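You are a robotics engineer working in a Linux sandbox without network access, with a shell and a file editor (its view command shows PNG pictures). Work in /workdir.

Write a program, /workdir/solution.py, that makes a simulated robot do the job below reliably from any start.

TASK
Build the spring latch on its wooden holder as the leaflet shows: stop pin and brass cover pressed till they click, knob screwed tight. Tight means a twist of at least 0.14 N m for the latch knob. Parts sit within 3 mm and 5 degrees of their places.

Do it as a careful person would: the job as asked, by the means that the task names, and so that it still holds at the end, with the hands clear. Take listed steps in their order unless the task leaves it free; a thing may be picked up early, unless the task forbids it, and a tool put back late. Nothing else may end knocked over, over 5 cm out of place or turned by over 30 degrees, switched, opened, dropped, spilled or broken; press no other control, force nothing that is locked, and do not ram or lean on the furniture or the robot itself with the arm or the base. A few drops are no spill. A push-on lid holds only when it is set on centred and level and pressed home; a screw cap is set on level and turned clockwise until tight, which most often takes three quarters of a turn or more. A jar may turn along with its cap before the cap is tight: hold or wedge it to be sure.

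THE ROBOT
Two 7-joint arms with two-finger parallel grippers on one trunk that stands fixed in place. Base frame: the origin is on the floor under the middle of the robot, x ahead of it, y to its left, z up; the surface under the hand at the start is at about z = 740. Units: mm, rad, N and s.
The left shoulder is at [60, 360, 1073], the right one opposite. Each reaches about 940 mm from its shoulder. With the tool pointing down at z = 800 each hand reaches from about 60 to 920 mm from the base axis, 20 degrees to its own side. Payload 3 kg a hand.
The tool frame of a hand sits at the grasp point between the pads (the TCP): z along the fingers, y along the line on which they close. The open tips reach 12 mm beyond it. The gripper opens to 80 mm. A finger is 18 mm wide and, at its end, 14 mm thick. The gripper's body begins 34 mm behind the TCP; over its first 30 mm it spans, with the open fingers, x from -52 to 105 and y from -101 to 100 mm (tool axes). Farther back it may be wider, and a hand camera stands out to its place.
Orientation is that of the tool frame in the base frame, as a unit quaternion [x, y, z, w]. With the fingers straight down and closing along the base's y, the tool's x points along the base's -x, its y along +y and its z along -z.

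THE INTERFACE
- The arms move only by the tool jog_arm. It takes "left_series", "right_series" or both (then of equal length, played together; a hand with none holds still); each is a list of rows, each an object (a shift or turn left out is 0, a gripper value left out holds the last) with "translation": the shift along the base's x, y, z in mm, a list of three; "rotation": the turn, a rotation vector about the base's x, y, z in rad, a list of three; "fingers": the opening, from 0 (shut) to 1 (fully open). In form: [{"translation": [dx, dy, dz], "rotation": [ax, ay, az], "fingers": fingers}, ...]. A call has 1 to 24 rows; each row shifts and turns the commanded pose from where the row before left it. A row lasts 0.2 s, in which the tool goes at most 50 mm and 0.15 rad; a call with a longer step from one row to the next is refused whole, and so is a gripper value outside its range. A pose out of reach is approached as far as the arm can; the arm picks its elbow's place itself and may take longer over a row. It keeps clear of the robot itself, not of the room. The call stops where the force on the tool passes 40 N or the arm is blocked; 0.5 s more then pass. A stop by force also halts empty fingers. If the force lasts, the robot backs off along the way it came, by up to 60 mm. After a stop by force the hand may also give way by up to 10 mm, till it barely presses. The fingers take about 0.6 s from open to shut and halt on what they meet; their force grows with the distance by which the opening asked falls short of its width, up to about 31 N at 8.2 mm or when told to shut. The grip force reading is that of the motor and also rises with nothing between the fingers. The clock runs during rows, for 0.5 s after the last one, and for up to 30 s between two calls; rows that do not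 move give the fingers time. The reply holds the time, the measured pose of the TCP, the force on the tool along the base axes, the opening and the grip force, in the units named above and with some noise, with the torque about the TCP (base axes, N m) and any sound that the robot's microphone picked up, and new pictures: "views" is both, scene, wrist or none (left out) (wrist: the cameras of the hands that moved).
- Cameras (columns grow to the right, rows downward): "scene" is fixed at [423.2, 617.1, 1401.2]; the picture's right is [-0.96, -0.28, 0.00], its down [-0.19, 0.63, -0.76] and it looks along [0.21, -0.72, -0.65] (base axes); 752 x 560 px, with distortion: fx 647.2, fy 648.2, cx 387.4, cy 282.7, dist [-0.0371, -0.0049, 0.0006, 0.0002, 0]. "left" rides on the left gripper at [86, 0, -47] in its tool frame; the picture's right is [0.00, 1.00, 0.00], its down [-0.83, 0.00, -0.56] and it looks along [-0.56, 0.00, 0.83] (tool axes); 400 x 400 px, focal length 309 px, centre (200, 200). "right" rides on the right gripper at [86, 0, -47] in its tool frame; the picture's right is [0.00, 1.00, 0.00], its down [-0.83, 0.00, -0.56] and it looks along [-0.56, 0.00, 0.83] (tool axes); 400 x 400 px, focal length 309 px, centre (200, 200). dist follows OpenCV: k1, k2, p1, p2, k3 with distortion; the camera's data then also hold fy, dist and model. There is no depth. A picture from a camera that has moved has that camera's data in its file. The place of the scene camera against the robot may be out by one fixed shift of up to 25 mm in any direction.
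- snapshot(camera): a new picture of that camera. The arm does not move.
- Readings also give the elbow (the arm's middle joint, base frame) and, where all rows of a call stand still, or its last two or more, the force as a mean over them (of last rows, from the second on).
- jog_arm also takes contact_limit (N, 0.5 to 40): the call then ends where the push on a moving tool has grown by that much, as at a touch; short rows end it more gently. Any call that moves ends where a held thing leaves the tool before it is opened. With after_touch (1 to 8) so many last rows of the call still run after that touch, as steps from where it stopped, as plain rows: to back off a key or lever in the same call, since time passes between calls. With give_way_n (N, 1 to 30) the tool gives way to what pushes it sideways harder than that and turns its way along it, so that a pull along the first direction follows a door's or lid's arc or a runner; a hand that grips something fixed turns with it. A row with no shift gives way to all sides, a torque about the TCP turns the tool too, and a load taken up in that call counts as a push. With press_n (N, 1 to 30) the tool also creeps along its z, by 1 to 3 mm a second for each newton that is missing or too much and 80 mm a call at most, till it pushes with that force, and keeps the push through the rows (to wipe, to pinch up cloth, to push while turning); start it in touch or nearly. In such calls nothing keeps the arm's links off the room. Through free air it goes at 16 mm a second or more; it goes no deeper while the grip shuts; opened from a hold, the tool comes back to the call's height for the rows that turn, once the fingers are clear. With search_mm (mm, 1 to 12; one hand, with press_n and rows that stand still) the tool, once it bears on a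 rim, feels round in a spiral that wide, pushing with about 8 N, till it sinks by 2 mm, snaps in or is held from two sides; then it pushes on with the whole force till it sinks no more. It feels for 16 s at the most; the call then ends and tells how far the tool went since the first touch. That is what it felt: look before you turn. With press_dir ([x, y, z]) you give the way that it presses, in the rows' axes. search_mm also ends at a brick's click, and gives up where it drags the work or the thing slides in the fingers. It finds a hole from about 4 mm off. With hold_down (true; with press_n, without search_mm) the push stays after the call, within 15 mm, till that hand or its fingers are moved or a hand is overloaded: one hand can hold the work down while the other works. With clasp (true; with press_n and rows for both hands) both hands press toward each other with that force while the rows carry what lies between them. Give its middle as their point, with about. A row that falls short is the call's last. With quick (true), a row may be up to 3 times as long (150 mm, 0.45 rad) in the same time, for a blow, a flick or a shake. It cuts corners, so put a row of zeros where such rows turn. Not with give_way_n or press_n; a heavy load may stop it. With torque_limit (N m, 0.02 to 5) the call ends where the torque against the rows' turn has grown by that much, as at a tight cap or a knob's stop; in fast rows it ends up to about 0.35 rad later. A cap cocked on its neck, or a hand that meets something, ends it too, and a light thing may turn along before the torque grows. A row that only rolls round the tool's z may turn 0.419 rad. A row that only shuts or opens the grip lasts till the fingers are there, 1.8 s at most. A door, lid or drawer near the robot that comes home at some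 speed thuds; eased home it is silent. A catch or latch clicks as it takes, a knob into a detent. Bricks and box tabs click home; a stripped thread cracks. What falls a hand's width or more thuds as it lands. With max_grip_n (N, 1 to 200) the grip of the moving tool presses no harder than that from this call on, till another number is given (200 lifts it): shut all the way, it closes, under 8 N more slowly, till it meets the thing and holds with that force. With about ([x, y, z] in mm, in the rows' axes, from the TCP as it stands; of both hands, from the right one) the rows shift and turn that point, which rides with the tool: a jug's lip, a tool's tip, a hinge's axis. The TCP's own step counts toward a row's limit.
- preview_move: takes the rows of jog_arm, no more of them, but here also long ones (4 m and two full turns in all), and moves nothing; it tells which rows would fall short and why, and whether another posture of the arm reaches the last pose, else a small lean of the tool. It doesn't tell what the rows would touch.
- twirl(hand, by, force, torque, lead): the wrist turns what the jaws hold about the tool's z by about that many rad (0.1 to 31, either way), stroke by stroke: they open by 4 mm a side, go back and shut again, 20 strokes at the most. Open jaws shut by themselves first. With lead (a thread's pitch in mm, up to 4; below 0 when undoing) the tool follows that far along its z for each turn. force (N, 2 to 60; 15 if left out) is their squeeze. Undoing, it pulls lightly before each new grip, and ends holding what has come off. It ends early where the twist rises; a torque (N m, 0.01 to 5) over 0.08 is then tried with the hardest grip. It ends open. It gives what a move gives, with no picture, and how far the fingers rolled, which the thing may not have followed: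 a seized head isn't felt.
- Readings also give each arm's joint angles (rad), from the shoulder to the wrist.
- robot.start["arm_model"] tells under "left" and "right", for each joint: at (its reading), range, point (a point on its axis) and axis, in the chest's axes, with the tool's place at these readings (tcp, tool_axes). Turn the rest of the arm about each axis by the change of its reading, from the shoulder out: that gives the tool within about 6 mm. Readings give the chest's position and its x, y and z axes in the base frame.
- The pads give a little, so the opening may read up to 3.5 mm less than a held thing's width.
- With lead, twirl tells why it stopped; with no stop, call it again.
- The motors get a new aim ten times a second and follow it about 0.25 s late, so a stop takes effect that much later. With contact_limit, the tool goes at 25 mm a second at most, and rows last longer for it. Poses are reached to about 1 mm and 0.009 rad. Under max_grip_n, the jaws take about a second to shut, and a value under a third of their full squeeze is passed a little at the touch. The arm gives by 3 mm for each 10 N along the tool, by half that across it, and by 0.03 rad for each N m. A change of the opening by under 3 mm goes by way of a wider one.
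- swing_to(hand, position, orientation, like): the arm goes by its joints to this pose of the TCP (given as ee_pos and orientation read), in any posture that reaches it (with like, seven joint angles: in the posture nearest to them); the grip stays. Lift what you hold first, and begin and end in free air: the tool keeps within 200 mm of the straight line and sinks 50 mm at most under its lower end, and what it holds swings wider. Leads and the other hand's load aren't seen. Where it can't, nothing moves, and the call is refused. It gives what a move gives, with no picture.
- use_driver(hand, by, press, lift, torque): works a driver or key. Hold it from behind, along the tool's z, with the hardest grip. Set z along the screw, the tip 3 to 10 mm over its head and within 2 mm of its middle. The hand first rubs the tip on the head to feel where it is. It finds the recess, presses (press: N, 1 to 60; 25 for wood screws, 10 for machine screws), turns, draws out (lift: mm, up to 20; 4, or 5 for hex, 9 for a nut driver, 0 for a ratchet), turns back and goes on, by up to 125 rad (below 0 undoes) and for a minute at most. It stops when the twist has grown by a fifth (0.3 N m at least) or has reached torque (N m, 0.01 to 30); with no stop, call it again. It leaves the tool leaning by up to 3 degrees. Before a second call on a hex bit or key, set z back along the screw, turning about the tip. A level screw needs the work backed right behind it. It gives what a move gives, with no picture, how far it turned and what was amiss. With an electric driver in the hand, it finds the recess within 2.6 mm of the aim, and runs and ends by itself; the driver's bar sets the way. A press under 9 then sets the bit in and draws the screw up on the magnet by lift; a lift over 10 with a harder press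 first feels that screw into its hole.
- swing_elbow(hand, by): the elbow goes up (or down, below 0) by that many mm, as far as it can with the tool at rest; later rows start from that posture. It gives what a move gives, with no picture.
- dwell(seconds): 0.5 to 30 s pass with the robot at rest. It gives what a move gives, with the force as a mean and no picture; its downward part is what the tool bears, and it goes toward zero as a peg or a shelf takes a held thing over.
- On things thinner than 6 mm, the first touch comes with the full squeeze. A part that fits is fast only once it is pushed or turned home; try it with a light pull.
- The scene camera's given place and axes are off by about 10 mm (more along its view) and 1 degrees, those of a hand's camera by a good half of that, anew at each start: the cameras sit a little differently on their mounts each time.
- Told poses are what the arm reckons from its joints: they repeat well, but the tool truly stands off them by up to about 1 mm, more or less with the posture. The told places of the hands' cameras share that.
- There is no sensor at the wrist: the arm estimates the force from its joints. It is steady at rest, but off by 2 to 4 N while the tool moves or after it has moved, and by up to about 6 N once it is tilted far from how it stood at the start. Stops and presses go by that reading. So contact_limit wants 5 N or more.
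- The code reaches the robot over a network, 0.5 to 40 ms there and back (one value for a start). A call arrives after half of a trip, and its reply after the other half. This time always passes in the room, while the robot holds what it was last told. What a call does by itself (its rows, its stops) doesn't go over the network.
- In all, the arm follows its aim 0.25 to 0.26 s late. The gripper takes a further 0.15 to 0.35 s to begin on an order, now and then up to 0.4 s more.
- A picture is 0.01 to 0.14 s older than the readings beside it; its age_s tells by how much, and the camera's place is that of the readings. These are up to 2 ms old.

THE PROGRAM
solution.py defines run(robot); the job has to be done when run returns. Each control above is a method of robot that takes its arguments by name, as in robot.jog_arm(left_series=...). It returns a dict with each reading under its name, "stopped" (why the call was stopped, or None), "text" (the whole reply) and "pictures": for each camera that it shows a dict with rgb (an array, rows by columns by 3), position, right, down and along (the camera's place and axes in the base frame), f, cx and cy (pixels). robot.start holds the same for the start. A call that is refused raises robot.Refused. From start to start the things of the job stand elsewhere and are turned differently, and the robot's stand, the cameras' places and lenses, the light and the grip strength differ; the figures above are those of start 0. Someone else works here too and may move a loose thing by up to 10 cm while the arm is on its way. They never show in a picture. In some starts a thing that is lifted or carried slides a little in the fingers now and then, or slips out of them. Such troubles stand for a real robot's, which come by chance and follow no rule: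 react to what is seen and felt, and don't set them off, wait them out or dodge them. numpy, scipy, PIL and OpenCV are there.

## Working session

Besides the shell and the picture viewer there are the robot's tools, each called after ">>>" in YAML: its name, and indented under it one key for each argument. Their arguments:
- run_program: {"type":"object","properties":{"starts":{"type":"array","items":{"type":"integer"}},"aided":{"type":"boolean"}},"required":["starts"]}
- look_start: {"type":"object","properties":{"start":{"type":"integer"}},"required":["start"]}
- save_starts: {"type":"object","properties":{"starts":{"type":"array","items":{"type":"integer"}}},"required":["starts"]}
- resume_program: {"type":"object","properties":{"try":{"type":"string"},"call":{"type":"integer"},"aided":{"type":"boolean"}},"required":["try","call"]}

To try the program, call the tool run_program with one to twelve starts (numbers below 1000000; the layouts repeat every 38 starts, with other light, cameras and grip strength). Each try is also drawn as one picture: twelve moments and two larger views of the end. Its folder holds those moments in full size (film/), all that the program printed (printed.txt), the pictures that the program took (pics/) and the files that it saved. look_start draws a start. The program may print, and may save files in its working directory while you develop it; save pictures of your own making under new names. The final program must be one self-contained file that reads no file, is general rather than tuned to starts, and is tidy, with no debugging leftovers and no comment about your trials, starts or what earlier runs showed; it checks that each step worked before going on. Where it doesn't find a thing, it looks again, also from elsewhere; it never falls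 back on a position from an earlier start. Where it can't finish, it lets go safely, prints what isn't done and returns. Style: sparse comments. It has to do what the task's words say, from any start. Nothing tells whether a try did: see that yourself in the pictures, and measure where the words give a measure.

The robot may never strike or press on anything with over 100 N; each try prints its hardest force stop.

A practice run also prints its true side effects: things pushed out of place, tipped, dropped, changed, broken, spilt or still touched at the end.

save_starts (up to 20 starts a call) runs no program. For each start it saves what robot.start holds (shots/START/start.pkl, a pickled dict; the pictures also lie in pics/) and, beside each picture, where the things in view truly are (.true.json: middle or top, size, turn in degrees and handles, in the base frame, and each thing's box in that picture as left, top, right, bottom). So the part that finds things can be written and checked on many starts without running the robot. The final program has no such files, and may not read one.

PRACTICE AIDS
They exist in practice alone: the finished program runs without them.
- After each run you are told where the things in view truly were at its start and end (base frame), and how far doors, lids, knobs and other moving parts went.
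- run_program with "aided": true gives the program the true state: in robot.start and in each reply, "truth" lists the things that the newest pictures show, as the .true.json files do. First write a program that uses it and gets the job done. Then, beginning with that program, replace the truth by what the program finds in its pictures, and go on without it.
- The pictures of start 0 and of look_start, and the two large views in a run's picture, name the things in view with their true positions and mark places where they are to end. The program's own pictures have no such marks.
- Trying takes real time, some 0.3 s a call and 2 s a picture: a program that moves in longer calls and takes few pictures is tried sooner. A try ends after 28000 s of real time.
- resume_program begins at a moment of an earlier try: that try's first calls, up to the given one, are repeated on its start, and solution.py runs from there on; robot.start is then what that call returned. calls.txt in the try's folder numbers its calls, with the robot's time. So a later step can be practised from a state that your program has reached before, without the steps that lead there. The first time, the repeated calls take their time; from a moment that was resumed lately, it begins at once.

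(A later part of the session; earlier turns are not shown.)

View /workdir/dev/v.png

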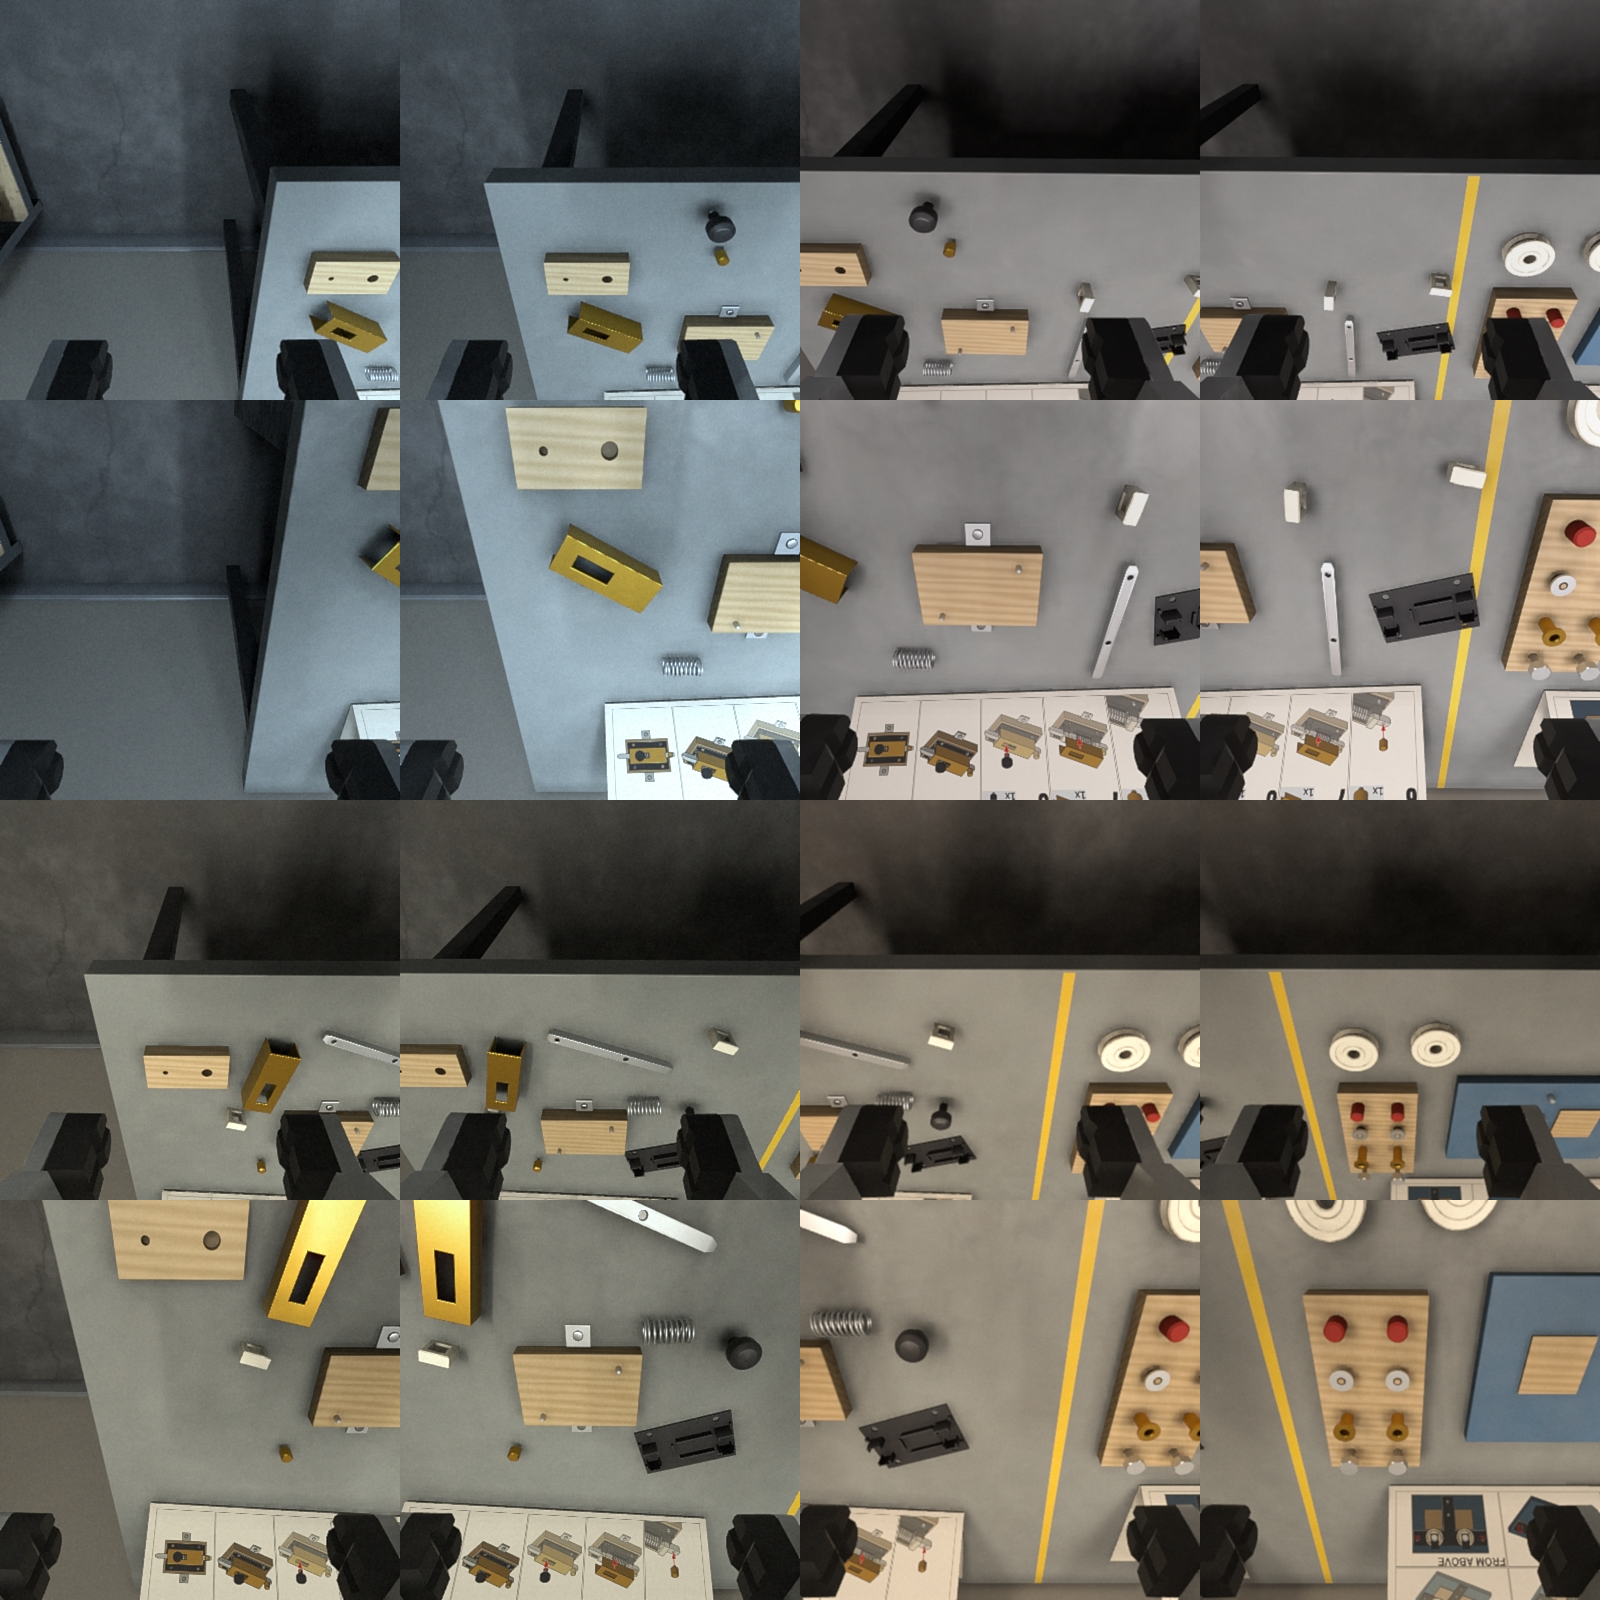

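```bash
cd /workdir; ls; ls dev src; cat src/a_geom.py
```

```text
dev
pics
runs
shots
solution.py
src
start0
dev:
P1.pkl
P2.pkl
base.py
e1.py
e2.py
e3.py
e4.py
e5.py
lay.py
lay.txt
leaf.png
m0.png
m1.png
m1.py
m2.png
m2.py
m3.png
m3.py
m4.py
m5.py
met.py
mont.py
v.png
v1.png

src:
a_geom.py
import itertools

import cv2
import numpy as np
from scipy.spatial.transform import Rotation

TABLE = 740.0
inv = np.linalg.inv
norm = np.linalg.norm


# ---------------------------------------------------------------- geometry

def move(x=0.0, y=0.0, z=0.0):
    T = np.eye(4)
    T[:3, 3] = x, y, z
    return T


def turn(x=0.0, y=0.0, z=0.0):
    """Turn by a rotation vector given in degrees."""
    T = np.eye(4)
    T[:3, :3] = cv2.Rodrigues(np.radians([x, y, z]))[0]
    return T


def nudge(d):
    return move(*d[:3]) @ turn(*d[3:6])


def about(point, T):
    return move(*point) @ T @ move(*-np.asarray(point, float))


def apply(T, P):
    return np.asarray(P, float) @ T[:3, :3].T + T[:3, 3]


def rotvec(T):
    return np.degrees(Rotation.from_matrix(T[:3, :3]).as_rotvec())


def yaw_of(T):
    return np.degrees(np.arctan2(T[1, 0], T[0, 0]))


def wrap(angle):
    return (angle + 180) % 360 - 180


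def unit(v):
    return v / (norm(v, axis=-1, keepdims=True) + 1e-12)


def box(x0, x1, y0, y1, z0, z1):
    return np.array([[(x0, y0, z), (x1, y0, z), (x1, y1, z), (x0, y1, z)] for z in (z0, z1)], float)


def square(x, y, z, mid=0.0):
    """A rectangle across the x axis, with half sides y and z, centred at height mid."""
    return np.array([(x, -y, mid - z), (x, y, mid - z), (x, y, mid + z), (x, -y, mid + z)], float)


def circle(r, z, x=0.0, y=0.0, n=24):
    a = np.arange(n) * 2 * np.pi / n
    return np.c_[x + r * np.cos(a), y + r * np.sin(a), np.full(n, float(z))]


def lathe(profile, x=0.0, y=0.0, n=24):
    return np.array([circle(r, z, x, y, n) for r, z in profile])


class Shape:
    """Convex solids, each a stack of rings, and marks: (ring, outward normal) drawn on a face."""

    def __init__(self, solids, marks=(), step=2.0):
        self.solids = [np.array(s, float) for s in solids]
        edges, planes, self.first = [], [], []
        for rings in self.solids:
            mid = rings.mean((0, 1))
            ahead = np.roll(rings, -1, 1)
            side = unit(np.cross(ahead[1:] - rings[:-1], rings[1:] - ahead[:-1]))
            side *= np.sign((side * (rings[1:] + ahead[:-1] - 2 * mid)).sum(-1, keepdims=True))
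            caps = [unit(np.cross(r - r.mean(0), a - r.mean(0)).sum(0)) for r, a in zip(rings[[0, -1]], ahead[[0, -1]])]
            caps = [c * np.sign(c @ (r[0] - mid)) for c, r in zip(caps, rings[[0, -1]])]
            n = rings.shape[1]
            faces = np.concatenate([np.tile(caps[0], (1, n, 1)), side, np.tile(caps[1], (1, n, 1))])
            edges.append(np.stack([rings, ahead, faces[:-1], faces[1:]], 2).reshape(-1, 4, 3))
            edges.append(np.stack([rings[:-1], rings[1:], side, np.roll(side, 1, 1)], 2).reshape(-1, 4, 3))
            normals = np.vstack([side.reshape(-1, 3), caps])
            self.first.append(len(planes))
            planes.extend(np.c_[normals, -(rings.reshape(-1, 3) @ normals.T).max(0)])
        self.planes = np.array(planes)
        edges = np.concatenate(edges)
        sharp = (edges[:, 2] * edges[:, 3]).sum(1) < 0.9
        for ring, normal in marks:
            ring = np.array(ring, float)
            normal = np.tile(normal, (len(ring), 1))
            edges = np.concatenate([edges, np.stack([ring, np.roll(ring, -1, 0), normal, normal], 1)])
        is_mark = np.arange(len(edges)) >= len(sharp)
        sharp = np.r_[sharp, np.ones(len(edges) - len(sharp), bool)]
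        length = norm(edges[:, 1] - edges[:, 0], axis=1)
        count = np.maximum(1, np.round(length / step)).astype(int)
        index = np.repeat(np.arange(len(edges)), count)
        part = np.concatenate([(np.arange(c) + 0.5) / c for c in count])
        a, b, self.n1, self.n2 = edges[index].transpose(1, 0, 2)
        self.points, self.tangents = a + (b - a) * part[:, None], unit(b - a)
        self.sharp, self.is_mark, self.length = sharp[index], is_mark[index], (length / count)[index]
        self.corners = np.vstack([s.reshape(-1, 3) for s in self.solids])
        self.centre = (self.corners.min(0) + self.corners.max(0)) / 2
        self.radius = norm(self.corners - self.centre, axis=1).max()

    def hides(self, P, eye, grow=-0.05):
        """Which of the points P are hidden from eye by this shape (all in its own frame)."""
        at = P @ self.planes[:, :3].T + self.planes[:, 3] - grow
        rate = (eye - P) @ self.planes[:, :3].T
        t = -at / np.where(np.abs(rate) < 1e-9, 1e-9, rate)
        enter = np.maximum.reduceat(np.where(rate <= -1e-9, t, 0), self.first, 1)
        leave = np.minimum.reduceat(np.where(rate > -1e-9, t, 1), self.first, 1)
        return (np.maximum(enter, 0) < np.minimum(leave, 1)).any(1)

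    def distance(self, P):
        """A lower bound of the distance from the points P to the shape; below 0 inside."""
        return np.maximum.reduceat(P @ self.planes[:, :3].T + self.planes[:, 3], self.first, 1).min(1)

    def seen(self, eye):
        """The edge points that show from eye, and which of them lie on an outline."""
        ray = unit(eye - self.points)
        f1, f2 = (ray * self.n1).sum(1), (ray * self.n2).sum(1)
        outline = (f1 > 0) != (f2 > 0)
        index = np.flatnonzero(outline | (self.sharp & (np.minimum(f1, f2) > 0.1)))
        lifted = self.points[index] + 0.15 * unit(self.n1[index] + self.n2[index])
        index = index[~self.hides(lifted, eye)]
        return index, outline[index]
```

```bash
cd /workdir; cat dev/met.py; cat dev/base.py; cat dev/m5.py; cat dev/mont.py
```

```text
import sys,pickle
exec(open('/workdir/src/a_geom.py').read())
sys.path.insert(0,'/workdir/dev')
from mont import *
np.set_printoptions(suppress=True,precision=2,linewidth=200)
MOUNT=np.eye(4); MOUNT[:3,:3]=np.array([[0,1,0],[-.8269,0,-.5623],[-.5623,0,.8269]]).T; MOUNT[:3,3]=86,0,-47
def told(p):
    T=np.eye(4); T[:3,:3]=Rotation.from_matrix(np.array([p['right'],p['down'],p['along']]).T).as_matrix(); T[:3,3]=p['position']; return T
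def tool(p):
    T=np.eye(4); T[:3,:3]=Rotation.from_quat(p['quat']).as_matrix(); T[:3,3]=p['tcp']; return T
def proj(P): return 309.4*P[:,:2]/P[:,2:]+199.5
def profile(img,uv,n,R):
    s=np.arange(-R-1,R+1.01,.5); t=n[:,::-1]*[1,-1]
    acc=0
    for k in (-1.2,0,1.2):
        q=(uv+k*t)[:,None]+s[None,:,None]*n[:,None]
        acc=acc+cv2.remap(img,q[...,0].astype('f4'),q[...,1].astype('f4'),cv2.INTER_CUBIC,borderMode=cv2.BORDER_REPLICATE)/3
    g=norm(acc[:,2:]-acc[:,:-2],axis=2)/np.sqrt(3)
    s=s[1:-1]
    pk=(g[:,1:-1]>=g[:,:-2])&(g[:,1:-1]>g[:,2:])
    sc=np.where(pk,np.minimum(g[:,1:-1],25)*np.exp(-.5*(s[1:-1]/(R*.6))**2),0)
    j=sc.argmax(1)+1; i=np.arange(len(uv))
    a,b,c=g[i,j-1],g[i,j],g[i,j+1]
    return s[j]+.25*(a-c)/np.minimum(a-2*b+c,-1e-6),np.where(sc.max(1)>0,b,0)
def gfit(P,free,items,radii=(8,6,4,3,2,2,1.5),prior=None,verbose=True):
    # P: dict of arrays; items(P)-> list of (shape, Tcam_from_shape, pic, occluders)
    keys=[(k,i) for k in free for i in range(len(P[k]))]
    P={k:np.array(v,float) for k,v in P.items()}; P0={k:v.copy() for k,v in P.items()}
    for R in radii:
        it=items(P); M=[]
        for sh,T,pic,occ in it:
            if 'img' not in pic: pic['img']=cv2.GaussianBlur(pic['rgb'].astype('f4'),(0,0),.6)
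            idx,_=sh.seen(inv(T)[:3,3]); Pc=apply(T,sh.points[idx]); uv=proj(Pc)
            ok=(Pc[:,2]>10)&(uv>3).all(1)&(uv<396).all(1)
            for s2,T2 in occ: ok&=~s2.hides(apply(inv(T2),Pc),inv(T2)[:3,3],.7)
            idx,uv=idx[ok],uv[ok]
            if not len(idx): M.append(None); continue
            t=unit(proj(apply(T,sh.points[idx]+.1*sh.tangents[idx]))-uv); n=t[:,::-1]*[1,-1]
            d,g=profile(pic['img'],uv,n,R)
            M.append((idx,uv+n*d[:,None],n,np.clip((g-2)/8,0,1),len(sh.points)))
        def res(P):
            o=[]
            for (sh,T,_,_),m in zip(items(P),M):
                if m is None: continue
                if len(sh.points)!=m[4]: return None
                o.append(((proj(apply(T,sh.points[m[0]]))-m[1])*m[2]).sum(1))
            return np.concatenate(o)
        r=res(P); J=[]
        for k,i in keys:
            for e in (1e-3,-1e-3):
                Q=dict(P); Q[k]=P[k].copy(); Q[k][i]+=e; r2=res(Q)
                if r2 is not None: break
            J.append((r2-r)/e if r2 is not None else r*0)
        J=np.array(J).T; w0=np.concatenate([m[3] for m in M if m is not None]); dx=np.zeros(len(keys))
        pw=np.array([1/np.broadcast_to((prior or {}).get(k,3.),P[k].shape)[i]**2 for k,i in keys]); off=np.array([P[k][i]-P0[k][i] for k,i in keys])
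        for c in (R,R/2,R/3,R/4):
            w=w0/(1+((r+J@dx)/c)**2)**2
            H=(J.T*w)@J+np.diag(pw)
            dx=-np.linalg.solve(H,(J.T*w)@r+pw*off)
        for (k,i),d in zip(keys,dx): P[k][i]+=d
    rr=(r+J@dx)[w0>.5]
    if verbose:
        print('median res',np.median(abs(rr)).round(3),'n',len(rr))
        for k in free: print('  ',k,P[k])
    return P
def overlay(it,sc=3,crop=None,g=.7):
    ims={}
    for sh,T,pic,occ in it:
        im=ims.setdefault(id(pic),cv2.resize(gam(pic['rgb'][:,:,::-1],g),None,fx=sc,fy=sc,interpolation=cv2.INTER_CUBIC))
        idx,_=sh.seen(inv(T)[:3,3]); Pc=apply(T,sh.points[idx])
        for u in proj(Pc[Pc[:,2]>5]):
            cv2.circle(im,tuple(np.round(((u+.5)*sc-.5)*16).astype(int).tolist()),12,(0,0,255),-1,cv2.LINE_AA,4)
    return [m if crop is None else m[crop[0]*sc:crop[1]*sc,crop[2]*sc:crop[3]*sc] for m in ims.values()]
def rect(pic,Tc,x0,x1,y0,y1,z,sc=8,grid=5,g=.6):
    xs=np.arange(x0,x1,1/sc); ys=np.arange(y1,y0,-1/sc); X,Y=np.meshgrid(xs,ys)
    uv=proj(apply(Tc,np.c_[X.ravel(),Y.ravel(),np.full(X.size,z)])).reshape(*X.shape,2).astype('f4')
    im=gam(cv2.remap(np.ascontiguousarray(pic['rgb'][:,:,::-1]),uv[...,0],uv[...,1],cv2.INTER_CUBIC),g)
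    for x in np.arange(np.ceil(x0/grid)*grid,x1,grid):
        for y in np.arange(np.ceil(y0/grid)*grid,y1,grid):
            cv2.circle(im,(int((x-x0)*sc),int((y1-y)*sc)),2 if x%10==0 and y%10==0 else 1,(0,0,255) if x and y else (0,255,0),-1)
    return im
def flat(v): return move(v[0],v[1],v[2])@turn(z=v[3])
S6=pickle.load(open('/workdir/runs/006_start16/shots.pkl','rb')); S7=pickle.load(open('/workdir/runs/007_start16/shots.pkl','rb'))
import numpy as np, cv2, pickle, json
np.set_printoptions(suppress=True,precision=2,linewidth=200)
from scipy.spatial.transform import Rotation as Rot
DOWN=Rot.from_quat([0,1,0,0])
def ori(yaw=0,pitch=0):
    return Rot.from_euler('z',yaw,degrees=True)*Rot.from_euler('y',-pitch,degrees=True)*DOWN
class B:
    def __init__(s,robot):
        s.r=robot; s.o=robot.start; s.n=0; s.shots=[]
    def pose(s,h):
        return np.array(s.o[h+'_ee_pos'],float),Rot.from_quat(s.o[h+'_orientation'])
    def jog(s,h,rows,**k):
        s.o=s.r.jog_arm(**{h+'_series':rows},**k); return s.o
    def go(s,h,p=None,R=None,f=None,step=45,rstep=.14,**k):
        p0,R0=s.pose(h)
        d=np.zeros(3) if p is None else np.array(p,float)-p0
        w=np.zeros(3) if R is None else (R*R0.inv()).as_rotvec()
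        n=max(1,int(np.ceil(max(np.linalg.norm(d)/step,np.linalg.norm(w)/rstep))))
        row={'translation':(d/n).tolist(),'rotation':(w/n).tolist()}
        if f is not None: row['fingers']=f/80
        while n>0:
            m=min(n,24); s.jog(h,[row]*m,**k); n-=m
            if s.o['stopped']: print('STOP',s.o['stopped']); break
        return s.o
    def snap(s,h,tag):
        o=s.r.snapshot(camera=h); pic=o['pictures'][h]; s.o={**s.o,**o}
        pic=dict(pic); pic['tag']=tag; pic['truth']=o.get('truth'); pic['hand']=h
        if h!='scene': pic['tcp']=s.o[h+'_ee_pos']; pic['quat']=s.o[h+'_orientation']; pic['width']=s.o[h+'_width']; pic['q']=s.o[h+'_joint angles']
        s.shots.append(pic); return pic
    def save(s,name='shots.pkl'):
        pickle.dump(s.shots,open(name,'wb'))
    def st(s,h,tag=''):
        o=s.o; print(tag,o['clock'],o[h+'_ee_pos'],np.round((Rot.from_quat(o[h+'_orientation'])*DOWN.inv()).as_euler('zyx',degrees=True),2),'F',o[h+'_force'],'T',o[h+'_wrist_torque'],'w',o[h+'_width'],o[h+'_gripper_force'],o['stopped'],{k:v for k,v in o.items() if not k.startswith(('left','right','chest')) and k not in('text','pictures','clock','stopped','truth','arm_model')})
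CAM=np.array([86,0,-47.]); ALONG=np.array([-.563,0,.8265])
def aim(pt,R,dist):
    return np.array(pt,float)-R.apply(CAM+ALONG*dist)
__name__='x'
exec(open('/workdir/dev/m2.py').read())
P=pickle.load(open('dev/P2.pkl','rb'))
def rect_(x,y0,y1,z): return box(-x,x,y0,y1,z,z)[0]
@lru_cache(200)
def finger_(px,px0,pt,pt0,z1,z0,mx,mt,mt0,z2,sx,a2,b2):
    return Shape([[rect_(px0,0,pt0,z0),rect_(px,0,pt,z1)],[rect_(px0,pt0,mt0,z0),rect_(mx,pt,mt,z1)],[rect_(sx,a2,b2,z2),rect_(px0,pt0,mt0,z0)],[rect_(sx,a2,b2,z2-15),rect_(sx,a2,b2,z2)]],step=1)
P['f']=[8.8,8.8,8.5,8.5,12,-6,8.8,13.5,15,-22,10,14,26]
P['fo']=np.zeros(6)
P['ml']=[4.5,1.9,1.1,-.1,-.55,.25]; P['mr']=[-.5,8.2,-11.4,-.1,.2,.45]
SF=[p for p in S7 if p['tag'].startswith('finger')]
def fit_items(S):
  def items(P):
    o=[]
    for p in S:
        C=inv(cam(P,p))@tool(p)@nudge(P['fo'])
        for a in (0,180): o.append((finger_(*P['f']),C@turn(z=a)@move(y=p['width']/2),p,[]))
    return o
  return items
if __name__=='x':
  for MODE in ('tool',):
    P['ml']=[4.63,2.6,1.0,.0,-.6,.3]; P['mr']=[-.5,7.8,-11.6,0,.2,.45]
    P=gfit(P,['f'],fit_items(SF),(6,5,4,3,2,2),prior={'f':2})
    P=gfit(P,['f','ml','mr'],fit_items(SF),(3,2,2,1.5),prior={'f':2,'ml':[.1,.1,.1,.03,.03,.03],'mr':[.1,.1,.1,.03,.03,.03]})
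    ims=overlay(fit_items([SF[i] for i in (0,2,5,7)])(P),3,(250,400,50,400),.5)
    mont(ims,2,'dev/v.png')
import pickle,cv2,numpy as np,sys
def mont(ims,cols,out,sc=1.0,labels=None):
    o=[]
    for i,m in enumerate(ims):
        m=np.ascontiguousarray(m)
        if sc!=1: m=cv2.resize(m,None,fx=sc,fy=sc,interpolation=cv2.INTER_CUBIC if sc>1 else cv2.INTER_AREA)
        else: m=m.copy()
        if labels: cv2.putText(m,str(labels[i]),(3,14),0,.5,(0,255,255),1)
        o.append(m)
    while len(o)%cols: o.append(np.zeros_like(o[0]))
    cv2.imwrite(out,np.vstack([np.hstack(o[i:i+cols]) for i in range(0,len(o),cols)]))
def gam(im,g): return (255*(im/255.)**g).astype(np.uint8)
if __name__=='__main__':
    S=pickle.load(open(sys.argv[1],'rb')); sel=eval(sys.argv[2]); cols=int(sys.argv[3]); sc=float(sys.argv[4])
    g=float(sys.argv[5]) if len(sys.argv)>5 else 1
    crop=eval(sys.argv[6]) if len(sys.argv)>6 else (0,400,0,400)
    idx=[i for i,s in enumerate(S) if s['tag'].startswith(sel)] if isinstance(sel,(str,tuple)) else list(sel)
    mont([gam(S[i]['rgb'][crop[0]:crop[1],crop[2]:crop[3],::-1],g) for i in idx],cols,'/workdir/dev/v.png',sc,[f"{i} {S[i]['tag']}" for i in idx])
```

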